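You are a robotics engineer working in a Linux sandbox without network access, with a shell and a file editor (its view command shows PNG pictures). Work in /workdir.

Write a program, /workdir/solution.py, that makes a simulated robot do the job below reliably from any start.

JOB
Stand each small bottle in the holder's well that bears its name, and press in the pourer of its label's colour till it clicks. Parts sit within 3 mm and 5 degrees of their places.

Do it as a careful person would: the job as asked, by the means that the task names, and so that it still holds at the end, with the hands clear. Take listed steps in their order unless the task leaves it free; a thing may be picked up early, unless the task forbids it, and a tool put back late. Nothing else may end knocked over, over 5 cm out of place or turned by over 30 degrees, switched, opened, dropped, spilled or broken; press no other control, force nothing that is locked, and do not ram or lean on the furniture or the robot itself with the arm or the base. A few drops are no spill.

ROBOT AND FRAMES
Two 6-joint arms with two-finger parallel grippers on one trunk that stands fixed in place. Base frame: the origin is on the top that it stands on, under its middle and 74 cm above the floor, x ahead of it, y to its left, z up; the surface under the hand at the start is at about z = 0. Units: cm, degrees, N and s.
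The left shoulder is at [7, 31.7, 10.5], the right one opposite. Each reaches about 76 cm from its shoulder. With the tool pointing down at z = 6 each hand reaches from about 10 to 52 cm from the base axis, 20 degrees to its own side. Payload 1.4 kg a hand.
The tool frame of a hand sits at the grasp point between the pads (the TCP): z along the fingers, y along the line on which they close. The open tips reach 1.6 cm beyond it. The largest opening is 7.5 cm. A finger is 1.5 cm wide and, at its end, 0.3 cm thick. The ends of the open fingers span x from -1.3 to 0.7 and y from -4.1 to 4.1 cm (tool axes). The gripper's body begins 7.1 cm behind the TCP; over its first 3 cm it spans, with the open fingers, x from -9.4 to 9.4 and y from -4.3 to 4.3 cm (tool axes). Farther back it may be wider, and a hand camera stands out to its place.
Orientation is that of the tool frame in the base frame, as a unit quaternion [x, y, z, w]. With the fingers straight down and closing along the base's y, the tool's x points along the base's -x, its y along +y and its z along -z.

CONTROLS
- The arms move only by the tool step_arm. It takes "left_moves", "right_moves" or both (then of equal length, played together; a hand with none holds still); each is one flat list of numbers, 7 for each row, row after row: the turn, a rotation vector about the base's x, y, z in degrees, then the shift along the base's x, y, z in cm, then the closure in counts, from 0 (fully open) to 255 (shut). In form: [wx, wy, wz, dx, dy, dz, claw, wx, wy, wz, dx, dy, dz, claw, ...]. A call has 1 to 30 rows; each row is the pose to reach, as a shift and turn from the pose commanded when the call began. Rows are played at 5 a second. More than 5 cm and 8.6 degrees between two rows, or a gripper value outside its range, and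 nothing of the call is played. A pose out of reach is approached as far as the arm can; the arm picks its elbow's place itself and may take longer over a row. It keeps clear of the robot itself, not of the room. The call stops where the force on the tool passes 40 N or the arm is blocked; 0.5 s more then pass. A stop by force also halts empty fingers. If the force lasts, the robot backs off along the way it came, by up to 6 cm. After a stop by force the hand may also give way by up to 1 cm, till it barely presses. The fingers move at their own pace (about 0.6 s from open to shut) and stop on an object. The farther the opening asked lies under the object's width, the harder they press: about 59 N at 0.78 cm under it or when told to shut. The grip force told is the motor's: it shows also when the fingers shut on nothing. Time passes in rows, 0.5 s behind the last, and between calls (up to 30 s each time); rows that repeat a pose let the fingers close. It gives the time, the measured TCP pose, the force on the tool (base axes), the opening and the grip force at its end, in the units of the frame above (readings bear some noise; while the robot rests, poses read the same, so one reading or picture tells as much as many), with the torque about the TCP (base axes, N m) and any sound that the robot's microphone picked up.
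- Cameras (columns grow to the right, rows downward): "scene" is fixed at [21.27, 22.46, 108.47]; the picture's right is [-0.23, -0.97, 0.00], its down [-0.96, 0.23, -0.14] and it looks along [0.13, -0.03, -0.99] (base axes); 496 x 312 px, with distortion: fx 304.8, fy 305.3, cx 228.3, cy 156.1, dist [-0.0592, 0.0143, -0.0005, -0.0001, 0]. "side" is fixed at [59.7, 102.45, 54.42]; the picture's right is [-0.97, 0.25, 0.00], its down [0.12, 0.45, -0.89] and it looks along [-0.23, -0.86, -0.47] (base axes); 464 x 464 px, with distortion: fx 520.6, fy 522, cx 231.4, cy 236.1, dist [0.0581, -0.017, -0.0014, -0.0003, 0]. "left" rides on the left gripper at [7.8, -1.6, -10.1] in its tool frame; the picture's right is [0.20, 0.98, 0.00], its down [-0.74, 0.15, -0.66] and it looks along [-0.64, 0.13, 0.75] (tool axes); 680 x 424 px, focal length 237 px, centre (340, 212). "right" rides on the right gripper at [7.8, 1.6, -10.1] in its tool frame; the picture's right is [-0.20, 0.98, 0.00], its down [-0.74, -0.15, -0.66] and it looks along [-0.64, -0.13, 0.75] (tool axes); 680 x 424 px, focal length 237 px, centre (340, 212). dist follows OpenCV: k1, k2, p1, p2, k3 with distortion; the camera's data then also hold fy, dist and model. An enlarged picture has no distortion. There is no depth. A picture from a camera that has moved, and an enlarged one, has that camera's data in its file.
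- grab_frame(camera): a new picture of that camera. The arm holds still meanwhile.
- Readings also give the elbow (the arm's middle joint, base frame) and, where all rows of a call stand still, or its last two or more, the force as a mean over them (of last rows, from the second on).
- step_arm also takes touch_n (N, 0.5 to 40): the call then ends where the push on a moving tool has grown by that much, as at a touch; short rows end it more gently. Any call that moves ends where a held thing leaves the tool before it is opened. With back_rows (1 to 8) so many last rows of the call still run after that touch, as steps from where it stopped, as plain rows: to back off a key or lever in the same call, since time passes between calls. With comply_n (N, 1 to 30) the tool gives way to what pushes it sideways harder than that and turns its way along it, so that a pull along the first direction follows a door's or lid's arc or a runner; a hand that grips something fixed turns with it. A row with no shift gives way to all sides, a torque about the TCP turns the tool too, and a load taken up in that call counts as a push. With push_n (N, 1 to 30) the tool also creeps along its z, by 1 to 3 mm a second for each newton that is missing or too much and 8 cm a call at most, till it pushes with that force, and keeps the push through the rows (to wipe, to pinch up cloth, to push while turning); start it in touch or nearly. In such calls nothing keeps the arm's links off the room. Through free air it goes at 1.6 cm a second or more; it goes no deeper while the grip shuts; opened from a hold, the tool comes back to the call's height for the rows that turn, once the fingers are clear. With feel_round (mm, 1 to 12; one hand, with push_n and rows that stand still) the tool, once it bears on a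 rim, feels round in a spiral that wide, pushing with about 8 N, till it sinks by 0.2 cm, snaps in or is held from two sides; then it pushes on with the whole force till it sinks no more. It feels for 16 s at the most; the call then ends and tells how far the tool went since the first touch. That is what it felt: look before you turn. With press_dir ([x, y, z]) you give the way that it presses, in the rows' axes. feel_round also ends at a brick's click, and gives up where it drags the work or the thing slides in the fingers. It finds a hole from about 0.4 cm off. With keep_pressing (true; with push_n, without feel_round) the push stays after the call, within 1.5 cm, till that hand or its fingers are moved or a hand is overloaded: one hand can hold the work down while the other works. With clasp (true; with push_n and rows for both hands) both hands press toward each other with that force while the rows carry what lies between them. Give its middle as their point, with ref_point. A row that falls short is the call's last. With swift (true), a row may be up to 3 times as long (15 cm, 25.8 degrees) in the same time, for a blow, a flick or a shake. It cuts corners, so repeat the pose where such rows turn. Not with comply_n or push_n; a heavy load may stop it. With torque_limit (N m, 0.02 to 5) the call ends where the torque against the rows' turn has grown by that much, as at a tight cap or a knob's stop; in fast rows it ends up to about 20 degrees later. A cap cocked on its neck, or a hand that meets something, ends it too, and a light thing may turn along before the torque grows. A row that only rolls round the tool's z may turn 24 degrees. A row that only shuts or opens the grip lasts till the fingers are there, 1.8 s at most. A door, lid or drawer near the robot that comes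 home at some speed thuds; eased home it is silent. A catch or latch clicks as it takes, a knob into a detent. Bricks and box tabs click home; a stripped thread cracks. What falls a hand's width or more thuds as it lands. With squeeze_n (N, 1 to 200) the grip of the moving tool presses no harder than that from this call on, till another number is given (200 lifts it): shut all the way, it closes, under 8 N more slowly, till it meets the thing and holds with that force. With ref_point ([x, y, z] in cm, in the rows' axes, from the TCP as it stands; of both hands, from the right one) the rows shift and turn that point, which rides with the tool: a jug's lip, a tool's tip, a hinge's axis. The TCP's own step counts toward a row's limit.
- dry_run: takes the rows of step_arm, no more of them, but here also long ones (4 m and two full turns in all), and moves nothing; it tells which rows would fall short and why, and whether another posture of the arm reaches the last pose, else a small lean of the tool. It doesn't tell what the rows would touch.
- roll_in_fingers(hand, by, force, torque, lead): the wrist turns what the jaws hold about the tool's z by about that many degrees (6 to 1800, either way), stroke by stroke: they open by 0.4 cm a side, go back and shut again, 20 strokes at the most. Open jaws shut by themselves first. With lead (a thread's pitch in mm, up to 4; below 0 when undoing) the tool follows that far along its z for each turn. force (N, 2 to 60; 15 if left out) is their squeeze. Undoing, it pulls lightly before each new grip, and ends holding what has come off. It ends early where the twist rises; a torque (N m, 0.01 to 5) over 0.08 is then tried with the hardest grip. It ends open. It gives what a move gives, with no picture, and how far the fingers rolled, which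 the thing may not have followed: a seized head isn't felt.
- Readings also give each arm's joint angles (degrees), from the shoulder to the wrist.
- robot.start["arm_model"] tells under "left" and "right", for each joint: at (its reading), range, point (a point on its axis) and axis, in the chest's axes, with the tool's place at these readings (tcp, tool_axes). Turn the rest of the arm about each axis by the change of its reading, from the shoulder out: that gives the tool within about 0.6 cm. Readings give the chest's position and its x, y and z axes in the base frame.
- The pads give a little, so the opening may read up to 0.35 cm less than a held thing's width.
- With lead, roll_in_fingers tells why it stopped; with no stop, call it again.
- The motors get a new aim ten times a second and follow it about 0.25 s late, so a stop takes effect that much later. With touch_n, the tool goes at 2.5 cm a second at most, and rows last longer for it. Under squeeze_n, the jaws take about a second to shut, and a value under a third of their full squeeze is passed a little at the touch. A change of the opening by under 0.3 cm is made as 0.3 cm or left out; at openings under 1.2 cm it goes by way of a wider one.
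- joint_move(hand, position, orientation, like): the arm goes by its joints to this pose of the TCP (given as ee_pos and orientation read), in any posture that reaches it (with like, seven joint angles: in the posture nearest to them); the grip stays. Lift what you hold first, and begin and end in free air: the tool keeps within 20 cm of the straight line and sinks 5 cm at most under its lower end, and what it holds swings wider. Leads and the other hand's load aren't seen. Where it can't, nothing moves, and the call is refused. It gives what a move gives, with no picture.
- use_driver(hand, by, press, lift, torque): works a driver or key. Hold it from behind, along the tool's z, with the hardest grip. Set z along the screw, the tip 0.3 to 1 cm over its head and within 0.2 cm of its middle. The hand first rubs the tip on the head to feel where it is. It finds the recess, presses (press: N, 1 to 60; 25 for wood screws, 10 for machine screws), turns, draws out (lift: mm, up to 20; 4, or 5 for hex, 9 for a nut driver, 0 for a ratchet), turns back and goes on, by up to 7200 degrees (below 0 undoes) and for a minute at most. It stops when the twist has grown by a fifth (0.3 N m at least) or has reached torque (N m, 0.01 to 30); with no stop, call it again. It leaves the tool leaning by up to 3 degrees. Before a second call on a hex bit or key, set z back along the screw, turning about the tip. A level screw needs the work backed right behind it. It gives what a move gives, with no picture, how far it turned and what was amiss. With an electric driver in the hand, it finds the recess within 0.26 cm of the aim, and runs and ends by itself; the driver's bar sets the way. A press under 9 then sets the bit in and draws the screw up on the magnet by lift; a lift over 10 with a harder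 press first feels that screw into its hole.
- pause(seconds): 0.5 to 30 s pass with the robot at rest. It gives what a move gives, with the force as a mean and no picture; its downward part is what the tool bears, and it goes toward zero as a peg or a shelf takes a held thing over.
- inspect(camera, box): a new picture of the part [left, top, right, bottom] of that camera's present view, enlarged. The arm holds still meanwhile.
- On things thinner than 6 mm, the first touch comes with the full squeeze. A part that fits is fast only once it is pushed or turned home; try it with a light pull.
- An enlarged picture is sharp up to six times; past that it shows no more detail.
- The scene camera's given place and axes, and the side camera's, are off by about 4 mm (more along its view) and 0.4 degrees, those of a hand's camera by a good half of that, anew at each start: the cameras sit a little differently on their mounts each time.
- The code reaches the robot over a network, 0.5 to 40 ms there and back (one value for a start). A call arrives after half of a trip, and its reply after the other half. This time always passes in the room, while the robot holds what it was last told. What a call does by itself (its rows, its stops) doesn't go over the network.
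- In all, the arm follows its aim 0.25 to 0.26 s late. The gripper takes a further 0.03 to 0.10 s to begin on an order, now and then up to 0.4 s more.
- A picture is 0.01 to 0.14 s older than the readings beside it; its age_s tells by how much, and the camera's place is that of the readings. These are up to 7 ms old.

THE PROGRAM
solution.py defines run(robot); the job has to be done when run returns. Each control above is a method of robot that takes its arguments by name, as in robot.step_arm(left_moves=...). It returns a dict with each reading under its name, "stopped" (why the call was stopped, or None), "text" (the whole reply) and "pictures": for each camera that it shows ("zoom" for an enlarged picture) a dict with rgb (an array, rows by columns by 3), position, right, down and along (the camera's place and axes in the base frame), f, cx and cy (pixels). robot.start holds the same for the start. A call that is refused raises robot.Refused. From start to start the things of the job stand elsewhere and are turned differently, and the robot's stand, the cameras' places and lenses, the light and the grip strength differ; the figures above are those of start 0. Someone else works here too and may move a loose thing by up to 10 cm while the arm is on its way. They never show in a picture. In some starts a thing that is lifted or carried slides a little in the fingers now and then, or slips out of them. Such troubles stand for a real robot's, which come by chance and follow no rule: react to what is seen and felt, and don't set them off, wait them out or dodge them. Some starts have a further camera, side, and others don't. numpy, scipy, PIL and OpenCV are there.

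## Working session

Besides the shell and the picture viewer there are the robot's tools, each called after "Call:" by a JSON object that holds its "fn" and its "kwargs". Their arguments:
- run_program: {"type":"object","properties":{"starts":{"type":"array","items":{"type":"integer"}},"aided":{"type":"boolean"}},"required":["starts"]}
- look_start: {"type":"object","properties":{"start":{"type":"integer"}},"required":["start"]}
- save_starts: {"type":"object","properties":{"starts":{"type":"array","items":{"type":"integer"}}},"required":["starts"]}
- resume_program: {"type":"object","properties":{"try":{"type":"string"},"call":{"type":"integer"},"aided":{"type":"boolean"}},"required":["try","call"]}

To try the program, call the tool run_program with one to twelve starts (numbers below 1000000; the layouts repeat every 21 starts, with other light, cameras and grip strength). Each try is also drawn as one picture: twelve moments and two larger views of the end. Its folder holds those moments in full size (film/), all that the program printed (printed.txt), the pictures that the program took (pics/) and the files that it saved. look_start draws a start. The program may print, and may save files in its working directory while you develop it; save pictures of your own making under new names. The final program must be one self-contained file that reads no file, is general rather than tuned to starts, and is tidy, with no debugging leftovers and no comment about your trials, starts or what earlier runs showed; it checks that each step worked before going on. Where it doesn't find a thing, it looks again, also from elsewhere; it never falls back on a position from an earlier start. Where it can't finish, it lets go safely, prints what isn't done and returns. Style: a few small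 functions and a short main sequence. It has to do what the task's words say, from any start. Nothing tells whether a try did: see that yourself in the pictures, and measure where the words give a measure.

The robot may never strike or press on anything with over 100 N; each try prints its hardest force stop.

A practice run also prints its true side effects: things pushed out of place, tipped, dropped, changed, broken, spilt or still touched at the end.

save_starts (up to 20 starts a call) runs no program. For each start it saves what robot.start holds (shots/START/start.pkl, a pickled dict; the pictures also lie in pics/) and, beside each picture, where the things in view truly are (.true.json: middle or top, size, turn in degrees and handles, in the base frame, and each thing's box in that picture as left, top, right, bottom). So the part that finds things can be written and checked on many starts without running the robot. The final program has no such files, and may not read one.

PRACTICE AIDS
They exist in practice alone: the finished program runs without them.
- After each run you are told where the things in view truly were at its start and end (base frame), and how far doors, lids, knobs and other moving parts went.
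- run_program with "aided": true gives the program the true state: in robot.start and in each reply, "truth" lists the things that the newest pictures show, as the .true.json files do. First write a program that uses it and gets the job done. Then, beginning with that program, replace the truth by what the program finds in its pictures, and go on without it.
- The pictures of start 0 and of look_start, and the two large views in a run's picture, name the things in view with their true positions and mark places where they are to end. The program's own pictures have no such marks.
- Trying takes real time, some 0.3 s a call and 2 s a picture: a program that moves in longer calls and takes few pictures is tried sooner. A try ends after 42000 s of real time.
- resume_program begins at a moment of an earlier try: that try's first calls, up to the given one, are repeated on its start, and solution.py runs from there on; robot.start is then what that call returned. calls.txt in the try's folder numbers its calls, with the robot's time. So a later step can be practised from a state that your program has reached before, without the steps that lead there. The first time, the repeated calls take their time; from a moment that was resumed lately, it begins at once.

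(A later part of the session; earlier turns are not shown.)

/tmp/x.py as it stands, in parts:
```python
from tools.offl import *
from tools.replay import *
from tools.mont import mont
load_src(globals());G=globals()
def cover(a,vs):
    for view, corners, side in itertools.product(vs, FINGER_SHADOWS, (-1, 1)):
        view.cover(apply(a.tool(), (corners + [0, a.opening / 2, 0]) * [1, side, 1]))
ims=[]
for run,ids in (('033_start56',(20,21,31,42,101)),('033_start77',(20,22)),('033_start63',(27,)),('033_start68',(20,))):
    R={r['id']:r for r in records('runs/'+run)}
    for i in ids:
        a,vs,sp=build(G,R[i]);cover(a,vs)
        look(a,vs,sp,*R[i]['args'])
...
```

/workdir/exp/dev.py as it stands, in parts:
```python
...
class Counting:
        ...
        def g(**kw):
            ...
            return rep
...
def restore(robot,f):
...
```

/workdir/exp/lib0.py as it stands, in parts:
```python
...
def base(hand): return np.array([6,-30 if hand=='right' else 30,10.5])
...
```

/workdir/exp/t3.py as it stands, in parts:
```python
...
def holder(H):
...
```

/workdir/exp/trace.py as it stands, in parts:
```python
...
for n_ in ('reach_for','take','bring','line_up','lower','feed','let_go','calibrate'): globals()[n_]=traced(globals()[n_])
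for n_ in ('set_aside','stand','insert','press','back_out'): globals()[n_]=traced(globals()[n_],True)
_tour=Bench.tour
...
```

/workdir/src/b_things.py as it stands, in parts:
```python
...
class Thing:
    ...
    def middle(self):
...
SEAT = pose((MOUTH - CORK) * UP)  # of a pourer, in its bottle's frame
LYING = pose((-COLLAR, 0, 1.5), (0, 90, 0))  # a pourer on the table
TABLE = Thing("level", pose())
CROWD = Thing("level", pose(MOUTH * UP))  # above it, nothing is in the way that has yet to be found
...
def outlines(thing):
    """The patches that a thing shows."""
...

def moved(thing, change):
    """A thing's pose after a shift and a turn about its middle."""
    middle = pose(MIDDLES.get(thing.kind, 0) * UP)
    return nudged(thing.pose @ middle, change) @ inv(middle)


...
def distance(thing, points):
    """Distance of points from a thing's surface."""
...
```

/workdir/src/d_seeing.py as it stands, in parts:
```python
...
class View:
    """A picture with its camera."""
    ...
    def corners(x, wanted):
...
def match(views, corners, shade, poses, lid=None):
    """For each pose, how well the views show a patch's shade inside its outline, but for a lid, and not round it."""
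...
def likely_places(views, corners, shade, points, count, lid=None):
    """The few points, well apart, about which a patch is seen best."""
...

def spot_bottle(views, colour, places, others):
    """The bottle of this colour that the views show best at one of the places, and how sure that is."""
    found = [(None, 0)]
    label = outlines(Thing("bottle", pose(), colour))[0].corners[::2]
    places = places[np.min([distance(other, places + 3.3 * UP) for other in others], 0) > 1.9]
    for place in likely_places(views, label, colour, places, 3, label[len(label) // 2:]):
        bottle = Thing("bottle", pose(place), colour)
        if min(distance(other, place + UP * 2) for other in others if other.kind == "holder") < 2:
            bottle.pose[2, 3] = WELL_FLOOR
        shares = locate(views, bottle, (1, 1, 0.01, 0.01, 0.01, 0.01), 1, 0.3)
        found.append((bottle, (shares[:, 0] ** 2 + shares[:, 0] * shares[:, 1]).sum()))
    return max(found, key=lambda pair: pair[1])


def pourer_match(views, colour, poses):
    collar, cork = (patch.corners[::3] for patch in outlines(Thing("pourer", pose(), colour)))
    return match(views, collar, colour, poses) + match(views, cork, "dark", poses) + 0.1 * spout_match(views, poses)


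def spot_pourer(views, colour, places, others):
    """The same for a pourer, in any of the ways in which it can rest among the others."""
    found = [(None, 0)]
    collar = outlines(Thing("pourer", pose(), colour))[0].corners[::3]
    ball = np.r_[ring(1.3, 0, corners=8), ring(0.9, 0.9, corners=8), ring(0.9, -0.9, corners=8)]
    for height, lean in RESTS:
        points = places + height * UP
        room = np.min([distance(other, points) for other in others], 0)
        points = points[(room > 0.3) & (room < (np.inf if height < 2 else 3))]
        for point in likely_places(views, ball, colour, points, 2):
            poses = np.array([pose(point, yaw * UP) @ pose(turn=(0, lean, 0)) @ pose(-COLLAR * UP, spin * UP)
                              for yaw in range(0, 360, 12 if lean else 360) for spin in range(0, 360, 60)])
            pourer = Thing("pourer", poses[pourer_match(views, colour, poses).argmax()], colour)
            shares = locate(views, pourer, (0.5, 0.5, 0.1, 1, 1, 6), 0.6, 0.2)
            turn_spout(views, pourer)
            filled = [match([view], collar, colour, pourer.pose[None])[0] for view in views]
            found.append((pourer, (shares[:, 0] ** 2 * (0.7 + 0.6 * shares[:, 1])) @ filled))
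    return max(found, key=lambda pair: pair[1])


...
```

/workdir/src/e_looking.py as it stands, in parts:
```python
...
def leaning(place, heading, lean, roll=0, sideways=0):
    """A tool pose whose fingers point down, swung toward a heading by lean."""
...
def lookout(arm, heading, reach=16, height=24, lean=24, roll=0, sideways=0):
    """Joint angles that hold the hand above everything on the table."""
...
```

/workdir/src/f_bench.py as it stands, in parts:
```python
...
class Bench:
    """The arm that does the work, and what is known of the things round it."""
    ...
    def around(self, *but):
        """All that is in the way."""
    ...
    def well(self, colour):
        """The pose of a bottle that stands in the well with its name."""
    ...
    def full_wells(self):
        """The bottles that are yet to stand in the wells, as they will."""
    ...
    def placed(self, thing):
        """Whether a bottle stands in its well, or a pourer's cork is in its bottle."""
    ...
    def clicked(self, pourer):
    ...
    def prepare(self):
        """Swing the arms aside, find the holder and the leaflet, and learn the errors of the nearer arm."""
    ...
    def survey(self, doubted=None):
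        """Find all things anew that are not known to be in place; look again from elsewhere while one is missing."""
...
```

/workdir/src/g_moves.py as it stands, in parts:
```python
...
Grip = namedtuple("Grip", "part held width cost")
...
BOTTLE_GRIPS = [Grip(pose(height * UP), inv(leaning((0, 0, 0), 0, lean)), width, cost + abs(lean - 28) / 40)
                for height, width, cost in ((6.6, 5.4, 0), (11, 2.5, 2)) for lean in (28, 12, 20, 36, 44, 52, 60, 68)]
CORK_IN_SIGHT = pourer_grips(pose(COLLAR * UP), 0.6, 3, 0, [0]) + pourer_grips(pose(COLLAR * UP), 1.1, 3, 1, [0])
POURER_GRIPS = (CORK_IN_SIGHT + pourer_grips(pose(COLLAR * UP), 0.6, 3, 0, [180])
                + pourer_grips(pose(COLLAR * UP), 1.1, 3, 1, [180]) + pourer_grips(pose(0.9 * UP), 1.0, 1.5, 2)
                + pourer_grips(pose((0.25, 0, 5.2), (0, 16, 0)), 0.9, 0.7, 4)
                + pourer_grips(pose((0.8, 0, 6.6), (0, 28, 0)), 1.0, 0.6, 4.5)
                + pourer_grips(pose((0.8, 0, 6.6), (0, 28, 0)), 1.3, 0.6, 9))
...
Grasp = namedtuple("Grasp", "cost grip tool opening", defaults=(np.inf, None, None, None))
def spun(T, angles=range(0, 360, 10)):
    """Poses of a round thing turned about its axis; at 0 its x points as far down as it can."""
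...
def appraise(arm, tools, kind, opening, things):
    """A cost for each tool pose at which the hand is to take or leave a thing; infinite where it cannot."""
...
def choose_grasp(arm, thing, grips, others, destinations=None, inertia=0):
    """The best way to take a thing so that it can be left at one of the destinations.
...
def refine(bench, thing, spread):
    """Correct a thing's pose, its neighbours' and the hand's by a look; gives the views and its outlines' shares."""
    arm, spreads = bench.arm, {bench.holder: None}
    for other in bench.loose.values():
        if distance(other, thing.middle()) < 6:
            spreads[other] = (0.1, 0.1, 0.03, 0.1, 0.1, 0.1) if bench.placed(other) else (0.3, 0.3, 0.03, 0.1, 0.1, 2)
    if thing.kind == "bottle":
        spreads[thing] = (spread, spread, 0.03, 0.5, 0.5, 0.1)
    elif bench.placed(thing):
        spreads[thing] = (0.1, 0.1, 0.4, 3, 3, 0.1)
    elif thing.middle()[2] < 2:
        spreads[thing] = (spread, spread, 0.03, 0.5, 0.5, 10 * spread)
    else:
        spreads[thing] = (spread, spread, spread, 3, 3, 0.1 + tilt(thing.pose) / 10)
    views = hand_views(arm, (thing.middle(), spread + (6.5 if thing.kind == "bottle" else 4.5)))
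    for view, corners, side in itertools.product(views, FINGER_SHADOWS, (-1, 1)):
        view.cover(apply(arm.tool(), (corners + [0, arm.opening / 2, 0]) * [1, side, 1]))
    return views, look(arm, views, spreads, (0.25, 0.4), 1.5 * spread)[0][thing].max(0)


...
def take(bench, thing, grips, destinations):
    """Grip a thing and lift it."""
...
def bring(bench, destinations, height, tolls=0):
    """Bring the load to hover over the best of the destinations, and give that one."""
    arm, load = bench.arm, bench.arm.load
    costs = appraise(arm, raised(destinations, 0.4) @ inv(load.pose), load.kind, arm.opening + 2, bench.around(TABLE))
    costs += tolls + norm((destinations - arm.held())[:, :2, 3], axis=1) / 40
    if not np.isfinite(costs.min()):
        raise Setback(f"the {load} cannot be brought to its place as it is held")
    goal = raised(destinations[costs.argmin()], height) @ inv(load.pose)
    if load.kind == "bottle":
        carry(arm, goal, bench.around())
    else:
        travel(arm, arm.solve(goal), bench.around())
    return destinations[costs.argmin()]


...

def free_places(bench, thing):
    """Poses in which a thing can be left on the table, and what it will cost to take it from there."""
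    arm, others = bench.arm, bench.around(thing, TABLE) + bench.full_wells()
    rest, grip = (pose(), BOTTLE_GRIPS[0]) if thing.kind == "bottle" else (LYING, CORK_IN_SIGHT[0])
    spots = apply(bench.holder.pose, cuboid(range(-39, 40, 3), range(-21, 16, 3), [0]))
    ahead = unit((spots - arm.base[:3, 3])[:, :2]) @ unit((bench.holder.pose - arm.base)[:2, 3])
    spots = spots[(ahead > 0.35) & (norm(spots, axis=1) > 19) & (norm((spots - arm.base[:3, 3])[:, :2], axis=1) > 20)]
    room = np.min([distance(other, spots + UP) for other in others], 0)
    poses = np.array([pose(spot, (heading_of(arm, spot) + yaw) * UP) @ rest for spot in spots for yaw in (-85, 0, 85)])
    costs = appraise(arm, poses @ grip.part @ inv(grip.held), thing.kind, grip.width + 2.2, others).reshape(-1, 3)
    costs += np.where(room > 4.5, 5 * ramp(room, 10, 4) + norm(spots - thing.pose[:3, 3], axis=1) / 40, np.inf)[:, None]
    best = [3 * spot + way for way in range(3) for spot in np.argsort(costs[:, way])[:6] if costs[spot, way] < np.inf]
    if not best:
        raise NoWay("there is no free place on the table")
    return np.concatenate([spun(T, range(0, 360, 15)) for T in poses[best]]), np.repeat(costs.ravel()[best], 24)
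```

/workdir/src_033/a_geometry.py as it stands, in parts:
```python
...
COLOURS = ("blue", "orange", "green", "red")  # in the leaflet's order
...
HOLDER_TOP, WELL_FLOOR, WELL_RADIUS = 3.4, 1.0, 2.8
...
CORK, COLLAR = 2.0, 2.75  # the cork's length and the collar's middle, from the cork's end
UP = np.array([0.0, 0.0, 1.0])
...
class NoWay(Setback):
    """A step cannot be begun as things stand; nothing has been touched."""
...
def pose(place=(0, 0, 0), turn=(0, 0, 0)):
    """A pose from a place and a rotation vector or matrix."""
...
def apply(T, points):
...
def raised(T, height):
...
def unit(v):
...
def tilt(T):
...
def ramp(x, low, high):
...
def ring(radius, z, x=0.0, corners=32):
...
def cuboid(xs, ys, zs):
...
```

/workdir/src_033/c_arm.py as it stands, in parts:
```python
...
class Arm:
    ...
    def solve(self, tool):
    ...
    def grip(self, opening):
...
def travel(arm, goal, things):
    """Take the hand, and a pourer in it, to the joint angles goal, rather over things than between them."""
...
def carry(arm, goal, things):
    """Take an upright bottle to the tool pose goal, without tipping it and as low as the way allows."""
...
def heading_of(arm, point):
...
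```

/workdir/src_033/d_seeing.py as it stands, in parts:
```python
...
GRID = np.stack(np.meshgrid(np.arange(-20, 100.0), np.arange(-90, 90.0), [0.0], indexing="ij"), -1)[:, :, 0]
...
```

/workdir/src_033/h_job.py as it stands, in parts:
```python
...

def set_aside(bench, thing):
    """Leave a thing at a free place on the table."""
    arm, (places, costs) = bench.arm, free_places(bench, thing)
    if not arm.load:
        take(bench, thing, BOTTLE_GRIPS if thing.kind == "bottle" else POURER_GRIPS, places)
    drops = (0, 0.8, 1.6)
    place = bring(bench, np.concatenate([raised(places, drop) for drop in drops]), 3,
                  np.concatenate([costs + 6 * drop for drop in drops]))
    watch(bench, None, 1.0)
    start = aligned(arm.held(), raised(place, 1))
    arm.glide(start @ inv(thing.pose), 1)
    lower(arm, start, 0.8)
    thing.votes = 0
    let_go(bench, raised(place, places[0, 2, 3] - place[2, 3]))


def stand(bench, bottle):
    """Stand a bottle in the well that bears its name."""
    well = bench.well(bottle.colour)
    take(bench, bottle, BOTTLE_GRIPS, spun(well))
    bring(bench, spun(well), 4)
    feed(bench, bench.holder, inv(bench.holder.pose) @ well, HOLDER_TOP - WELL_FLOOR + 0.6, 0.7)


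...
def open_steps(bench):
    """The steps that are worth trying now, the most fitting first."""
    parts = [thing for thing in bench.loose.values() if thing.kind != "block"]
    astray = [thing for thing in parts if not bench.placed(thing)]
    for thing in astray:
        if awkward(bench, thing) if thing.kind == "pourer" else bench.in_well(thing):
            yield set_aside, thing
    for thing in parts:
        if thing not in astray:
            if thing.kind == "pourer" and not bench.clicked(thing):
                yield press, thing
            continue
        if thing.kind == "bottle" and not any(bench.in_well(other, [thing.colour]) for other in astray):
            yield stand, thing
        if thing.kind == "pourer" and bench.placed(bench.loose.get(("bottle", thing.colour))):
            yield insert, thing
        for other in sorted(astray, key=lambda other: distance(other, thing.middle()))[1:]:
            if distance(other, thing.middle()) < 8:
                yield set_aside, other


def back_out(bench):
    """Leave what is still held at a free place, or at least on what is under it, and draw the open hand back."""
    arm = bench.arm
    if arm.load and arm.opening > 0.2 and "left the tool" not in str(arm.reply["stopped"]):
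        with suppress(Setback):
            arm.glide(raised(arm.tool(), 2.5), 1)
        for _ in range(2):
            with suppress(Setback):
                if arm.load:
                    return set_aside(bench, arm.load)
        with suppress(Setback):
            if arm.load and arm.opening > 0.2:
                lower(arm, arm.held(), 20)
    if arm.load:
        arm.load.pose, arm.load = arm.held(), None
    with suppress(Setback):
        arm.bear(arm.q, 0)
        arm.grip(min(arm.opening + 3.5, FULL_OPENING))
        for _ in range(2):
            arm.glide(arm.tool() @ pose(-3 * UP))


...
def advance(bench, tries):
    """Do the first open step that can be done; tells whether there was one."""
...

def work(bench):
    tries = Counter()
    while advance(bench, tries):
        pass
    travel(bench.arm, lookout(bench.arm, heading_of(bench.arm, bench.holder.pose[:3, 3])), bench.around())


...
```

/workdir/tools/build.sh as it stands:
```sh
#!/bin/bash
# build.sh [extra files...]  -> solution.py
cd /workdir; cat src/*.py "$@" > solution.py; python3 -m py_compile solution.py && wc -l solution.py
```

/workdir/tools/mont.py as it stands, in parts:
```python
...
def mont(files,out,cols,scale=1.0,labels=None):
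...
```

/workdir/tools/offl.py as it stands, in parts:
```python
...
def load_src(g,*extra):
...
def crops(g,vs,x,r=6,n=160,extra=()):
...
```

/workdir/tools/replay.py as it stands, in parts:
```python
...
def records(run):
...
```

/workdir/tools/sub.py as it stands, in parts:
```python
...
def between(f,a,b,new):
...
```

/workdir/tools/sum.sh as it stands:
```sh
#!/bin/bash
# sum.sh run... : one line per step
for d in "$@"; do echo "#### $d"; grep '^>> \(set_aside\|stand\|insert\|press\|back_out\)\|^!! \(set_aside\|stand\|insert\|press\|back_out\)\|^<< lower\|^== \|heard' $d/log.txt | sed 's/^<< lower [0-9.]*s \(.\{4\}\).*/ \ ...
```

```bash
cd /workdir; python3 - <<'EOF'
from tools.sub import *
between('d','def spot_bottle','def pourer_match','''def ball(radius):
    return radius * np.r_[ring(1, 0, corners=8), ring(0.7, 0.7, corners=8), ring(0.7, -0.7, corners=8)]


def spot_bottle(views, colour, places, others):
    """The bottle of this colour that the views show best at one of the places, and how sure that is."""
    found, starts = [(None, 0)], []
    label, neck = (patch.corners[::2] for patch in outlines(Thing("bottle", pose(), colour)))
    places = places[np.min([distance(other, places + 3.3 * UP) for other in others], 0) > 1.9]
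    for place in likely_places(views, label, colour, places, 3, label[len(label) // 2:]):
        in_well = min(distance(other, place + UP * 2) for other in others if other.kind == "holder") < 2
        starts.append((pose(place + in_well * WELL_FLOOR * UP), 0.01, 1))
    for point in likely_places(views, ball(2.6), colour, places + LYING["bottle"][2, 3] * UP, 2):
        poses = np.array([pose(point * [1, 1, 0], yaw * UP) @ LYING["bottle"] for yaw in range(0, 360, 6)])
        starts.append((poses[(match(views, label, colour, poses) + match(views, neck, colour, poses)).argmax()], 6, 0.8))
    for start, turn, weight in starts:
        bottle = Thing("bottle", start, colour)
        shares = locate(views, bottle, (1, 1, 0.01, 0.01, 0.01, turn), 1, 0.3)
        found.append((bottle, weight * (shares[:, 0] ** 2 + shares[:, 0] * shares[:, 1]).sum()))
    return max(found, key=lambda pair: pair[1])


''')
sub('d','''    ball = np.r_[ring(1.3, 0, corners=8), ring(0.9, 0.9, corners=8), ring(0.9, -0.9, corners=8)]
''','')
sub('d','likely_places(views, ball, colour','likely_places(views, ball(1.3), colour')
sub('b','''LYING = pose((-COLLAR, 0, 1.5), (0, 90, 0))  # a pourer on the table
''','''LYING = {"pourer": pose((-COLLAR, 0, 1.5), (0, 90, 0)), "bottle": pose((-4.7, 0, 2.72), (0, 90, 0))}
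''')
sub('g','else (LYING, CORK_IN_SIGHT[0])','else (LYING["pourer"], CORK_IN_SIGHT[0])')
EOF
cat > exp/t51.py <<'EOF'
from tools.offl import *
from tools.replay import *
from tools.mont import mont
load_src(globals());G=globals()
def tour_views(r):
    vs=[]
    for d,f in zip(r['views'],r['files']):
        v=View.__new__(View);v.__dict__.update(d);v.rgb=cv2.imread(f)[...,::-1].astype(np.float32)/255;v.blurred={};v.clear=np.ones(v.rgb.shape[:2],np.uint8);vs.append(v)
    return vs
_loc=locate
def locate(*a):
    s=_loc(*a)
    if VERB: print('   ',a[1].middle(),round(tilt(a[1].pose)),((s[:,0]**2+s[:,0]*s[:,1]).sum()).round(2))
    return s
EOF
cat exp/t51.py - > /tmp/x.py <<'EOF'
VERB=1
R=[r for r in records('runs/033_start68') if r['by']=='tour']
r=R[2];vs=tour_views(r);others=[Thing(*t) for t in r['fixed']];places=GRID[norm(GRID-r['base'][:3,3],axis=-1)<80]
print([t for t in r['truth'] if 'spiced' in t['name']])
for c in COLOURS:
    b,s=spot_bottle(vs,c,places,others);print(c,b.middle(),b.pose[:3,2],s);others.append(b)
mont(crops(G,vs,others[-4],9,300),'v/m.jpg',5)
EOF
python3 - < /tmp/x.py
```

```text
[{'name': 'spiced rum bottle', 'centre': [30.5, 4.6, 2.7], 'size': [5.4, 5.4, 11.8], 'yaw': 85.0, 'tilt': 90, 'foot_top_z': [-1.0, 6.4]}]
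    [29.25  3.67  6.  ] 0 0.42
    [29.22  3.79  6.  ] 0 0.54
    [ 44.51 -13.24   6.  ] 0 0.08
    [29.99  3.96  2.72] 90 5.75
    [29.99  3.96  2.72] 90 5.94
blue [29.99  3.96  2.72] [ 1.   -0.08  0.  ] 4.754007671841632
    [28.3   9.49  6.  ] 0 3.01
    [28.76 10.53  6.  ] 0 1.0
    [ 50.19 -18.9    6.  ] 0 0.09
    [27.3   6.88  2.72] 90 1.34
    [ 54.71 -16.46   2.72] 90 0.32
orange [28.3   9.49  6.  ] [0. 0. 1.] 3.010539062582712
    [ 59.82 -46.36   6.  ] 0 4.34
    [ 61.95 -46.78   6.  ] 0 0.52
    [ 30.4  -41.86   6.  ] 0 0.09
    [ 61.18 -44.95   2.72] 90 0.76
    [ 28.19 -42.18   2.72] 90 0.12
green [ 59.82 -46.36   6.  ] [0. 0. 1.] 4.344684128902926
    [ 51.76 -39.58   6.  ] 0 5.44
    [ 51.76 -39.57   6.  ] 0 5.09
    [ 43.97 -48.47   6.  ] 0 0.14
    [ 52.65 -38.95   2.72] 90 0.66
    [ 44.89 -51.21   2.72] 90 0.2
red [ 51.76 -39.58   6.  ] [0. 0. 1.] 5.43710265286682
```

View /workdir/v/m.jpg

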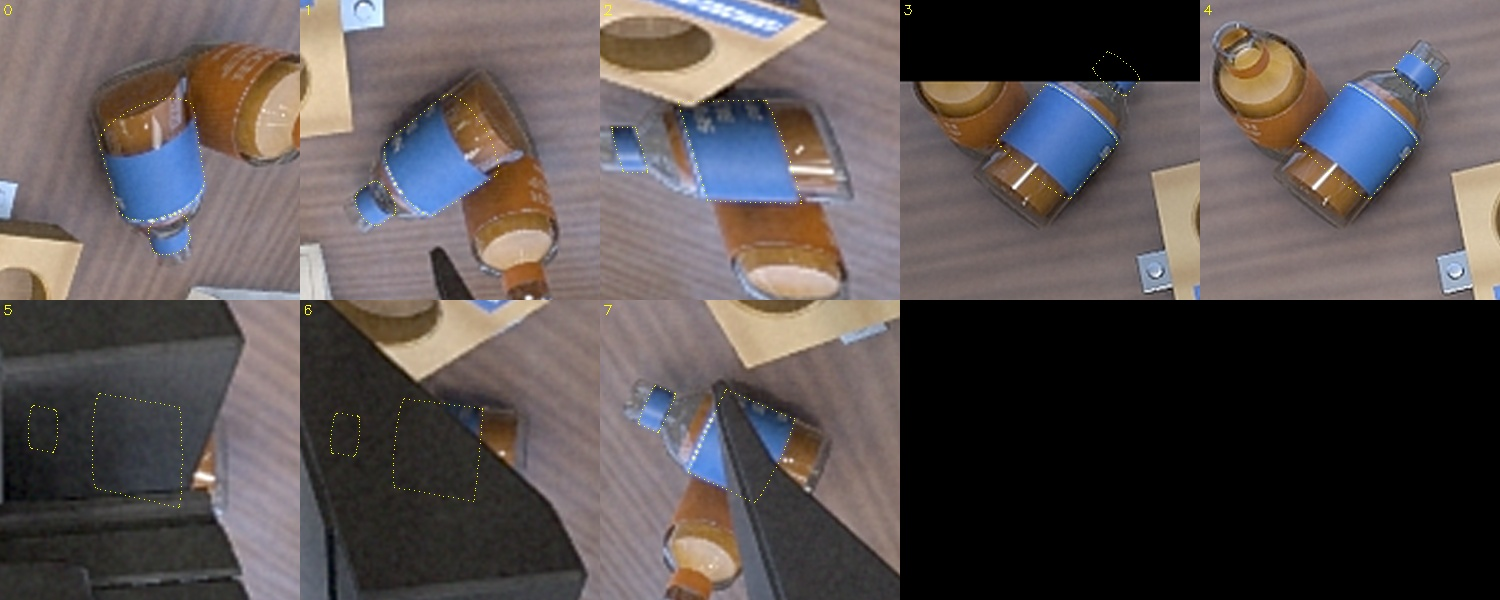

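```bash
cd /workdir; cat > exp/t52.py <<'EOF'
from tools.offl import *
import time
load_src(globals());G=globals()
rs=np.random.default_rng(1)
def states(run): return sorted(glob.glob(run+'/state*.pkl'),key=lambda s:int(s.split('state')[1][:-4]))
def grips(hs,leans,rolls): return [Grip(pose(h * UP), inv(leaning((0, 0, 0), 0, lean, roll)), w, c + abs(lean - 52) / 40) for h,w,c in hs for lean in leans for roll in rolls]
sets={'as is':BOTTLE_GRIPS[:8],'both rolls':grips(((6.6,5.4,0),(5,5.4,0)),(28,36,44,52,60,68),(0,180))}
res={k:[] for k in sets}
for run in ('033_start68','033_start63','033_start71','033_start78','033_start79','033_start57'):
    b=restore(None,states('runs/'+run)[0]);arm=b.arm
    for i in range(10):
        t=b.loose['bottle',COLOURS[i%4]];p0=t.pose
        while True:
            u=rs.random();p=p0[:3,3]*u+(1-u)*b.well(t.colour)[:3,3]+rs.normal(0,3,3);p[2]=0;yaw=rs.uniform(-180,180)
            t.pose=pose(p,(heading_of(arm,p)+yaw)*UP)@LYING['bottle']
            if min(distance(o,apply(t.pose,[(0,0,z) for z in (1,4,7,10)])).min() for o in b.around(t,TABLE))>2.8: break
        places,_=free_places(b,t)
        row=[]
        for k,gs in sets.items():
            t0=time.time();g=choose_grasp(arm,t,gs,b.around(t,TABLE),places);res[k].append(g.cost)
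            row.append(f'{g.cost:.1f} '+(f'h{g.grip.part[2,3]} tilt {180-tilt(g.tool):.0f} {time.time()-t0:.1f}s' if g.grip else ''))
        print(run[-2:],f'r {norm((p-arm.base[:3,3])[:2]):.0f} yaw {yaw:.0f}',row)
        t.pose=p0
for k in res: print(k,np.isfinite(res[k]).mean())
EOF
python3 - < exp/t52.py
```

```text
68 r 34 yaw -170 ['inf ', '2.7 h5.0 tilt 47 0.4s']
68 r 44 yaw 166 ['inf ', '2.3 h5.0 tilt 39 0.3s']
68 r 57 yaw -158 ['inf ', '3.6 h5.0 tilt 39 0.2s']
68 r 46 yaw -111 ['2.3 h6.6 tilt 32 0.4s', '1.7 h6.6 tilt 32 0.6s']
68 r 36 yaw 119 ['4.1 h6.6 tilt 31 0.2s', '1.9 h5.0 tilt 31 0.7s']
68 r 39 yaw 0 ['inf ', 'inf ']
68 r 58 yaw -135 ['inf ', '2.3 h5.0 tilt 38 0.5s']
68 r 52 yaw 110 ['inf ', 'inf ']
68 r 33 yaw -19 ['inf ', 'inf ']
68 r 42 yaw 40 ['inf ', 'inf ']
63 r 57 yaw 78 ['inf ', 'inf ']
63 r 25 yaw -158 ['inf ', '10.0 h5.0 tilt 39 0.3s']
63 r 35 yaw -147 ['inf ', '2.4 h5.0 tilt 46 0.5s']
63 r 36 yaw -171 ['inf ', '2.6 h6.6 tilt 31 0.3s']
63 r 56 yaw 18 ['inf ', 'inf ']
63 r 23 yaw -122 ['inf ', '3.0 h6.6 tilt 32 0.4s']
63 r 28 yaw 160 ['inf ', '3.1 h6.6 tilt 39 0.5s']
63 r 34 yaw -38 ['inf ', 'inf ']
63 r 59 yaw -82 ['inf ', 'inf ']
63 r 25 yaw 15 ['inf ', 'inf ']
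71 r 47 yaw 15 ['inf ', 'inf ']
71 r 22 yaw 175 ['inf ', 'inf ']
71 r 45 yaw 105 ['3.5 h6.6 tilt 30 0.4s', '2.9 h6.6 tilt 30 0.8s']
71 r 49 yaw 16 ['inf ', 'inf ']
71 r 41 yaw 121 ['3.0 h6.6 tilt 30 0.4s', '2.4 h6.6 tilt 30 0.9s']
71 r 27 yaw 130 ['inf ', '3.2 h6.6 tilt 31 0.3s']
71 r 46 yaw 92 ['7.5 h6.6 tilt 32 0.2s', '2.6 h5.0 tilt 32 0.5s']
71 r 50 yaw -110 ['2.2 h6.6 tilt 32 0.4s', '1.6 h6.6 tilt 32 0.5s']
71 r 44 yaw -82 ['inf ', 'inf ']
71 r 27 yaw 149 ['inf ', '6.6 h6.6 tilt 32 0.3s']
78 r 46 yaw -161 ['inf ', '2.3 h6.6 tilt 30 0.3s']
78 r 22 yaw -23 ['inf ', 'inf ']
78 r 39 yaw -137 ['inf ', '2.1 h5.0 tilt 39 0.5s']
78 r 43 yaw -133 ['inf ', '3.6 h6.6 tilt 39 0.3s']
78 r 40 yaw 176 ['inf ', '2.6 h5.0 tilt 39 0.3s']
78 r 20 yaw 55 ['4.3 h6.6 tilt 32 0.2s', '3.4 h5.0 tilt 32 0.4s']
78 r 38 yaw -163 ['inf ', '1.7 h5.0 tilt 46 0.5s']
78 r 53 yaw -46 ['inf ', 'inf ']
78 r 44 yaw -122 ['inf ', '2.8 h6.6 tilt 30 0.4s']
78 r 18 yaw 96 ['inf ', 'inf ']
79 r 42 yaw -126 ['inf ', '4.5 h5.0 tilt 39 0.3s']
79 r 22 yaw 91 ['inf ', 'inf ']
79 r 48 yaw -42 ['inf ', 'inf ']
79 r 49 yaw -19 ['inf ', 'inf ']
79 r 40 yaw -103 ['inf ', 'inf ']
79 r 20 yaw -2 ['inf ', 'inf ']
79 r 47 yaw -76 ['inf ', 'inf ']
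79 r 40 yaw 58 ['inf ', 'inf ']
79 r 40 yaw -100 ['inf ', '8.5 h5.0 tilt 38 0.2s']
79 r 22 yaw -86 ['inf ', 'inf ']
57 r 42 yaw -32 ['inf ', 'inf ']
57 r 22 yaw 98 ['inf ', 'inf ']
57 r 36 yaw 36 ['inf ', 'inf ']
57 r 49 yaw -117 ['2.3 h6.6 tilt 38 0.2s', '1.7 h6.6 tilt 38 0.7s']
57 r 44 yaw 39 ['inf ', 'inf ']
57 r 21 yaw 141 ['9.5 h6.6 tilt 32 0.2s', '2.4 h5.0 tilt 38 0.5s']
57 r 35 yaw -110 ['3.1 h6.6 tilt 31 0.4s', '2.5 h6.6 tilt 31 0.5s']
57 r 49 yaw -136 ['inf ', '2.2 h5.0 tilt 38 0.5s']
57 r 40 yaw 91 ['4.3 h6.6 tilt 32 0.2s', '2.0 h5.0 tilt 32 0.8s']
57 r 23 yaw -77 ['inf ', 'inf ']
as is 0.18333333333333332
both rolls 0.5166666666666667
```

```bash
cd /workdir; python3 - <<'EOF'
from tools.sub import *
sub('d',"starts.append((pose(place + in_well * WELL_FLOOR * UP), 0.01, 1))","starts.append((pose(place + in_well * WELL_FLOOR * UP), (1, 1, 0.01, 0.01, 0.01, 0.01), 1))")
sub('d','''        starts.append((poses[(match(views, label, colour, poses) + match(views, neck, colour, poses)).argmax()], 6, 0.8))
    for start, turn, weight in starts:''','''        best = (match(views, label, colour, poses) + match(views, neck, colour, poses)).argmax()
        starts.append((poses[best], (1, 1, 0.3, 3, 3, 6), 0.75))
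    for start, spread, weight in starts:''')
sub('d',"locate(views, bottle, (1, 1, 0.01, 0.01, 0.01, turn), 1, 0.3)","locate(views, bottle, spread, 1, 0.3)")
sub('g','''CORK_IN_SIGHT = ''','''FALLEN_GRIPS = [Grip(pose(height * UP), inv(leaning((0, 0, 0), 0, lean, roll)), width, cost + abs(lean - 52) / 40)
                for height, width, cost in ((5, 5.4, 0), (6.6, 5.4, 0.3), (11, 2.5, 6)) for roll in (180, 0)
                for lean in (52, 44, 60, 68, 90, 105, 120)]
CORK_IN_SIGHT = ''')
sub('g','''        spreads[thing] = (spread, spread, 0.03, 0.5, 0.5, 0.1)''','''        spreads[thing] = (spread, spread, 0.03, 0.5, 0.5, 0.1 + spread * tilt(thing.pose) / 9)''')
sub('g','''    if load.kind == "bottle":
        carry(''','''    if load.kind == "bottle" and tilt(arm.held()) < 30:
        carry(''')
between('g','def free_places',None,'''def free_places(bench, thing, lying):
    """Poses in which a thing can be left on the table, and what it will cost to take it from there."""
    arm, others = bench.arm, bench.around(thing, TABLE) + bench.full_wells()
    rest, grip, yaws, size = {("pourer", True): (LYING["pourer"], CORK_IN_SIGHT[0], (-85, 0, 85), 4.5),
                              ("bottle", True): (LYING["bottle"], FALLEN_GRIPS[0], (-150, 180, 150), 8),
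                              ("bottle", False): (pose(), BOTTLE_GRIPS[0], (-85, 0, 85), 4.5)}[thing.kind, lying]
    spots = apply(bench.holder.pose, cuboid(range(-39, 40, 3), range(-21, 16, 3), [0]))
    ahead = unit((spots - arm.base[:3, 3])[:, :2]) @ unit((bench.holder.pose - arm.base)[:2, 3])
    spots = spots[(ahead > 0.35) & (norm(spots, axis=1) > 19) & (norm((spots - arm.base[:3, 3])[:, :2], axis=1) > 20)]
    room = np.min([distance(other, spots + UP) for other in others], 0) - size
    poses = np.array([pose(spot, (heading_of(arm, spot) + yaw) * UP) @ rest for spot in spots for yaw in yaws])
    costs = appraise(arm, poses @ grip.part @ inv(grip.held), thing.kind, grip.width + 2.2, others).reshape(-1, 3)
    costs += np.where(room > 0, 5 * ramp(room, 5.5, 0) + norm(spots - thing.pose[:3, 3], axis=1) / 40, np.inf)[:, None]
    best = [3 * spot + way for way in range(3) for spot in np.argsort(costs[:, way])[:6] if costs[spot, way] < np.inf]
    if not best:
        raise NoWay("there is no free place on the table")
    return np.concatenate([spun(T, range(0, 360, 15)) for T in poses[best]]), np.repeat(costs.ravel()[best], 24)


''')
between('h','def set_aside','    drops = ','''def set_aside(bench, thing, lying=False):
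    """Leave a thing at a free place on the table; a bottle upright, unless it is to lie."""
    arm, (places, costs) = bench.arm, free_places(bench, thing, lying or thing.kind == "pourer")
    if not arm.load:
        grips = POURER_GRIPS if thing.kind == "pourer" else FALLEN_GRIPS if fallen(thing) else BOTTLE_GRIPS
        take(bench, thing, grips, places)
''')
sub('h','''def stand(bench''','''def turn_round(bench, bottle):
    """Lay a fallen bottle with its mouth toward the arm, which can then stand it up."""
    set_aside(bench, bottle, lying=True)


def stand(bench''')
sub('h','''        if thing.kind == "bottle" and not any(bench.in_well(other, [thing.colour]) for other in astray):
''','''        if fallen(thing):
            yield from ((set_aside, thing), (turn_round, thing))
        elif thing.kind == "bottle" and not any(bench.in_well(other, [thing.colour]) for other in astray):
''')
sub('b','''def moved(''','''def fallen(thing):
    return thing.kind == "bottle" and tilt(thing.pose) > 45


def moved(''')
sub('h','''        for _ in range(2):
            with suppress(Setback):
                if arm.load:
                    return set_aside(bench, arm.load)''','''        for lying in (False, False, True):
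            with suppress(Setback):
                if arm.load:
                    return set_aside(bench, arm.load, lying and tilt(arm.held()) > 45)''')
between('h','def work',None,'''def undone(bench):
    """What is still missing from the job."""
    for colour in COLOURS:
        bottle, pourer = (bench.loose.get((kind, colour)) for kind in ("bottle", "pourer"))
        if not bench.placed(bottle):
            yield f"the {colour} bottle is not in its well"
        if not (bench.placed(pourer) and bench.clicked(pourer)):
            yield f"the {colour} pourer has not clicked into its bottle"


def work(bench):
    """Look round and do what can be done, three times at most; then raise the hand."""
    for _ in range(3):
        tries = Counter()
        bench.survey()
        while advance(bench, tries):
            pass
        if not any(undone(bench)):
            break
    travel(bench.arm, lookout(bench.arm, heading_of(bench.arm, bench.holder.pose[:3, 3])), bench.around())


def run(robot):
    bench = Bench(robot)
    try:
        bench.prepare()
        work(bench)
    except Setback as setback:
        print(f"Stopped: {setback}.")
    for lack in undone(bench):
        print(f"Not done: {lack}.")
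''')
EOF
cat > exp/t52.py <<'EOF'
from tools.offl import *
import time
load_src(globals());G=globals()
rs=np.random.default_rng(1)
def states(run): return sorted(glob.glob(run+'/state*.pkl'),key=lambda s:int(s.split('state')[1][:-4]))
ok=[]
for run in ('033_start68','033_start63','033_start71','033_start78','033_start79','033_start57'):
    b=restore(None,states('runs/'+run)[0]);arm=b.arm
    for i in range(10):
        t=b.loose['bottle',COLOURS[i%4]];p0=t.pose
        while True:
            u=rs.random();p=p0[:3,3]*u+(1-u)*b.well(t.colour)[:3,3]+rs.normal(0,3,3);p[2]=0;yaw=rs.uniform(-180,180)
            t.pose=pose(p,(heading_of(arm,p)+yaw)*UP)@LYING['bottle']
            if min(distance(o,apply(t.pose,[(0,0,z) for z in (1,4,7,10)])).min() for o in b.around(t,TABLE))>2.8: break
        row=[];done=False
        for k in range(3):
            for lying in (False,True):
                try: places,tolls=free_places(b,t,lying)
                except NoWay: row.append('noplace');g=Grasp();continue
                g=choose_grasp(arm,t,FALLEN_GRIPS,b.around(t,TABLE),places)
                if g.grip: break
            if not g.grip: row.append('none');break
            held=inv(g.tool)@t.pose
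            c=appraise(arm,raised(places,.4)@inv(held),'bottle',7.4,b.around(t,TABLE))+tolls
            row.append(f'{"lay" if lying else "UP"} {g.cost:.1f} h{g.grip.part[2,3]} t{180-tilt(g.tool):.0f}')
            arm.q=arm.aim=arm.solve(raised(g.tool,4));arm.opening=5.3;arm.load=t;t.pose=held;arm.follow=lambda *a:None
            try: travel(arm,arm.solve(raised(places[c.argmin()],3)@inv(held)),b.around())
            except Setback as e: row.append('NOROUTE')
            arm.load=None;t.pose=places[c.argmin()]
            if not lying: done=True;break
        ok.append(done)
        print(run[-2:],f'r {norm((p-arm.base[:3,3])[:2]):.0f} yaw {yaw:.0f}',row)
        t.pose=p0
print(np.mean(ok))
EOF
python3 - < exp/t52.py | grep -v "\['UP [0-4]\.. h[56].. t..'\]"
```

```text
68 r 39 yaw 0 ['none']
68 r 52 yaw 110 ['UP 8.4 h11.0 t24']
68 r 33 yaw -19 ['none']
68 r 42 yaw 40 ['none']
63 r 57 yaw 78 ['none']
63 r 25 yaw -158 ['UP 10.0 h5.0 t39']
63 r 56 yaw 18 ['none']
63 r 34 yaw -38 ['none']
63 r 59 yaw -82 ['none']
63 r 25 yaw 15 ['none']
71 r 47 yaw 15 ['none']
71 r 22 yaw 175 ['lay 3.0 h6.6 t11', 'UP 1.9 h5.0 t47']
71 r 49 yaw 16 ['none']
71 r 44 yaw -82 ['UP 7.4 h11.0 t30']
71 r 27 yaw 149 ['UP 6.9 h6.6 t32']
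78 r 22 yaw -23 ['none']
78 r 53 yaw -46 ['none']
78 r 18 yaw 96 ['lay 2.8 h5.0 t22', 'UP 1.6 h5.0 t46']
79 r 22 yaw 91 ['lay 3.2 h6.6 t10', 'UP 1.9 h5.0 t39']
79 r 48 yaw -42 ['none']
79 r 49 yaw -19 ['none']
79 r 40 yaw -103 ['UP 18.7 h11.0 t22']
79 r 20 yaw -2 ['none']
79 r 47 yaw -76 ['UP 15.4 h11.0 t30']
79 r 40 yaw 58 ['none']
79 r 40 yaw -100 ['UP 8.5 h5.0 t38']
79 r 22 yaw -86 ['lay 12.5 h5.0 t24', 'UP 1.7 h5.0 t46']
57 r 42 yaw -32 ['none']
57 r 22 yaw 98 ['lay 2.5 h5.0 t24', 'UP 1.6 h5.0 t46']
57 r 36 yaw 36 ['none']
57 r 44 yaw 39 ['none']
57 r 23 yaw -77 ['lay 5.8 h5.0 t24', 'UP 1.6 h5.0 t46']
0.6833333333333333
```

```bash
cd /workdir; for y in 100 106 112; do sed -i "s/FALLEN_GRIPS\[0\], ([-0-9, ]*), 8)/FALLEN_GRIPS[0], (-$y, 180, $y), 8)/" src/g_moves.py; echo == $y; python3 - < exp/t52.py | grep -v "\['UP [0-9.]* h[0-9.]* t..'\]" | grep "none\|NORO\|lay.*lay\|^0\|^1"; done
```

```text
== 100
63 r 57 yaw 78 ['none']
78 r 22 yaw -23 ['none']
0.9666666666666667
== 106
63 r 57 yaw 78 ['none']
63 r 56 yaw 18 ['none']
78 r 22 yaw -23 ['none']
0.95
== 112
63 r 57 yaw 78 ['none']
63 r 56 yaw 18 ['none']
63 r 59 yaw -82 ['none']
78 r 22 yaw -23 ['none']
0.9333333333333333
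```

```bash
cd /workdir; sed -i "s/FALLEN_GRIPS\[0\], ([-0-9, ]*), 8)/FALLEN_GRIPS[0], (-100, 180, 100), 8)/" src/g_moves.py; cat tools/embed.py; ls runs/033_start68/*.pkl; sed -n 115,130p runs/033_start68/calls.txt | cut -c1-150
```

```text
import sys,base64,zlib,pickle,re
d=pickle.load(open(sys.argv[1],'rb'));d['rest']['overview']['rgb']=d['rest']['overview']['rgb'][:2,:2]
open('exp/state.py','w').write('import base64,zlib\nRESUME=%s\nSTATE=zlib.decompress(base64.b64decode(%r))\n'%(re.findall(r'state(\d+)',sys.argv[1])[0],base64.b64encode(zlib.compress(pickle.dumps(d)))))
runs/033_start68/looks.pkl
runs/033_start68/state101.pkl
runs/033_start68/state121.pkl
runs/033_start68/state165.pkl
runs/033_start68/state169.pkl
runs/033_start68/state213.pkl
runs/033_start68/state217.pkl
runs/033_start68/state261.pkl
runs/033_start68/state265.pkl
runs/033_start68/state309.pkl
runs/033_start68/state313.pkl
runs/033_start68/state357.pkl
runs/033_start68/state380.pkl
runs/033_start68/state418.pkl
runs/033_start68/state43.pkl
runs/033_start68/state459.pkl
runs/033_start68/state497.pkl
runs/033_start68/state51.pkl
runs/033_start68/state524.pkl
runs/033_start68/state548.pkl
runs/033_start68/state590.pkl
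runs/033_start68/state612.pkl
runs/033_start68/state651.pkl
runs/033_start68/state677.pkl
runs/033_start68/state698.pkl
runs/033_start68/state744.pkl
runs/033_start68/state75.pkl
115 179.3 s step_arm
116 181.2 s step_arm
117 183.4 s step_arm
118 185.3 s step_arm
119 187.1 s step_arm
120 189.6 s step_arm
121 191.9 s step_arm
122 193.0 s step_arm
123 194.8 s step_arm
124 196.5 s step_arm
125 198.2 s step_arm
126 201.5 s step_arm
127 201.5 s grab_frame
128 201.6 s inspect
129 201.7 s inspect
130 205.1 s step_arm
```

```bash
cd /workdir; python3 tools/embed.py runs/033_start68/state165.pkl; sed -i "s/for n_ in ('set_aside','stand'/for n_ in ('set_aside','turn_round','stand'/" exp/trace.py; sed -i 's/set_aside\\|stand/set_aside\\|turn_round\\|stand/g' tools/sum.sh; tools/build.sh exp/dev.py exp/state.py exp/trace.py
```

```text
1601 solution.py
```

Call:
{"fn": "resume_program", "kwargs": {"try": "033_start68", "call": 165, "aided": true}}

```text
start 68: the program ran to its end; ended at 1050 s after 527 calls; force stops 0; side effects: none; picture: runs/034_start68/film.png
truly, at the start (base frame, cm): spiced rum bottle middle [18.5, 5.9, 5.9], turned 84.0 degrees; peach syrup bottle middle [28.9, 9.9, 5.9], turned -102.0 degrees; basil syrup bottle middle [60.7, -45.5, 5.9], turned 44.0 degrees; cacao syrup bottle middle [52.5, -38.8, 5.9], turned -154.0 degrees; blue pourer middle [44.7, -9.8, 1.5], turned 174.0 degrees; orange pourer middle [54.1, -14.6, 1.5], turned -162.0 degrees; green pourer middle [32.7, -33.8, 1.5], turned -149.0 degrees; red pourer middle [37.7, 0.4, 1.5], turned -140.0 degrees; pourer block middle [31.1, -25.5, 1.4], turned -45.0 degrees; leaflet middle [64.4, -2.0, 13.3], turned -45.0 degrees
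truly, at the end (base frame, cm): spiced rum bottle middle [31.0, -7.6, 6.9], turned 143.0 degrees; peach syrup bottle middle [36.9, -13.6, 6.9], turned -177.0 degrees; basil syrup bottle middle [42.9, -19.6, 6.9], turned 98.0 degrees; cacao syrup bottle middle [48.9, -25.7, 6.9], turned -159.0 degrees; blue pourer middle [31.0, -7.6, 14.8], turned 156.0 degrees; orange pourer middle [36.9, -13.6, 14.8], turned 123.0 degrees; green pourer middle [43.0, -19.6, 14.8], turned 33.0 degrees; red pourer middle [49.0, -25.7, 14.8], turned -14.0 degrees; pourer block middle [31.1, -25.5, 1.4], turned -45.0 degrees
```

```bash
cd /workdir; tools/sum.sh runs/034_*; cat runs/034_start68/printed.txt
```

```text
#### runs/034_start68
 [survey 27s] | set_aside greenP 0.82 | set_aside blueB !!there is no way to reach the blueB | turn_round blueB | set_aside blueB 0.70 | set_aside blueB 0.87 | stand blueB 2.95 | stand orangeB 3.09 | stand greenB 3.08 | stand redB 2.90 | insert blueP 2.24 | press blueP 'snap' | insert orangeP 2.33 | press orangeP 'snap' | insert greenP 2.30 | press greenP 'snap' | insert redP 2.26 | press redP 'snap'== end 573s 692 calls
```

View /workdir/runs/034_start68/film.png

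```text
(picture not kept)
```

```bash
cd /workdir; rm -rf runs/031_* runs/032_start4[23] runs/032_start5[589]; df -h . | tail -1; tools/build.sh exp/dev.py exp/trace.py
```

```text
/dev/vda        252G  3.4G   78G   5% /
1598 solution.py
```

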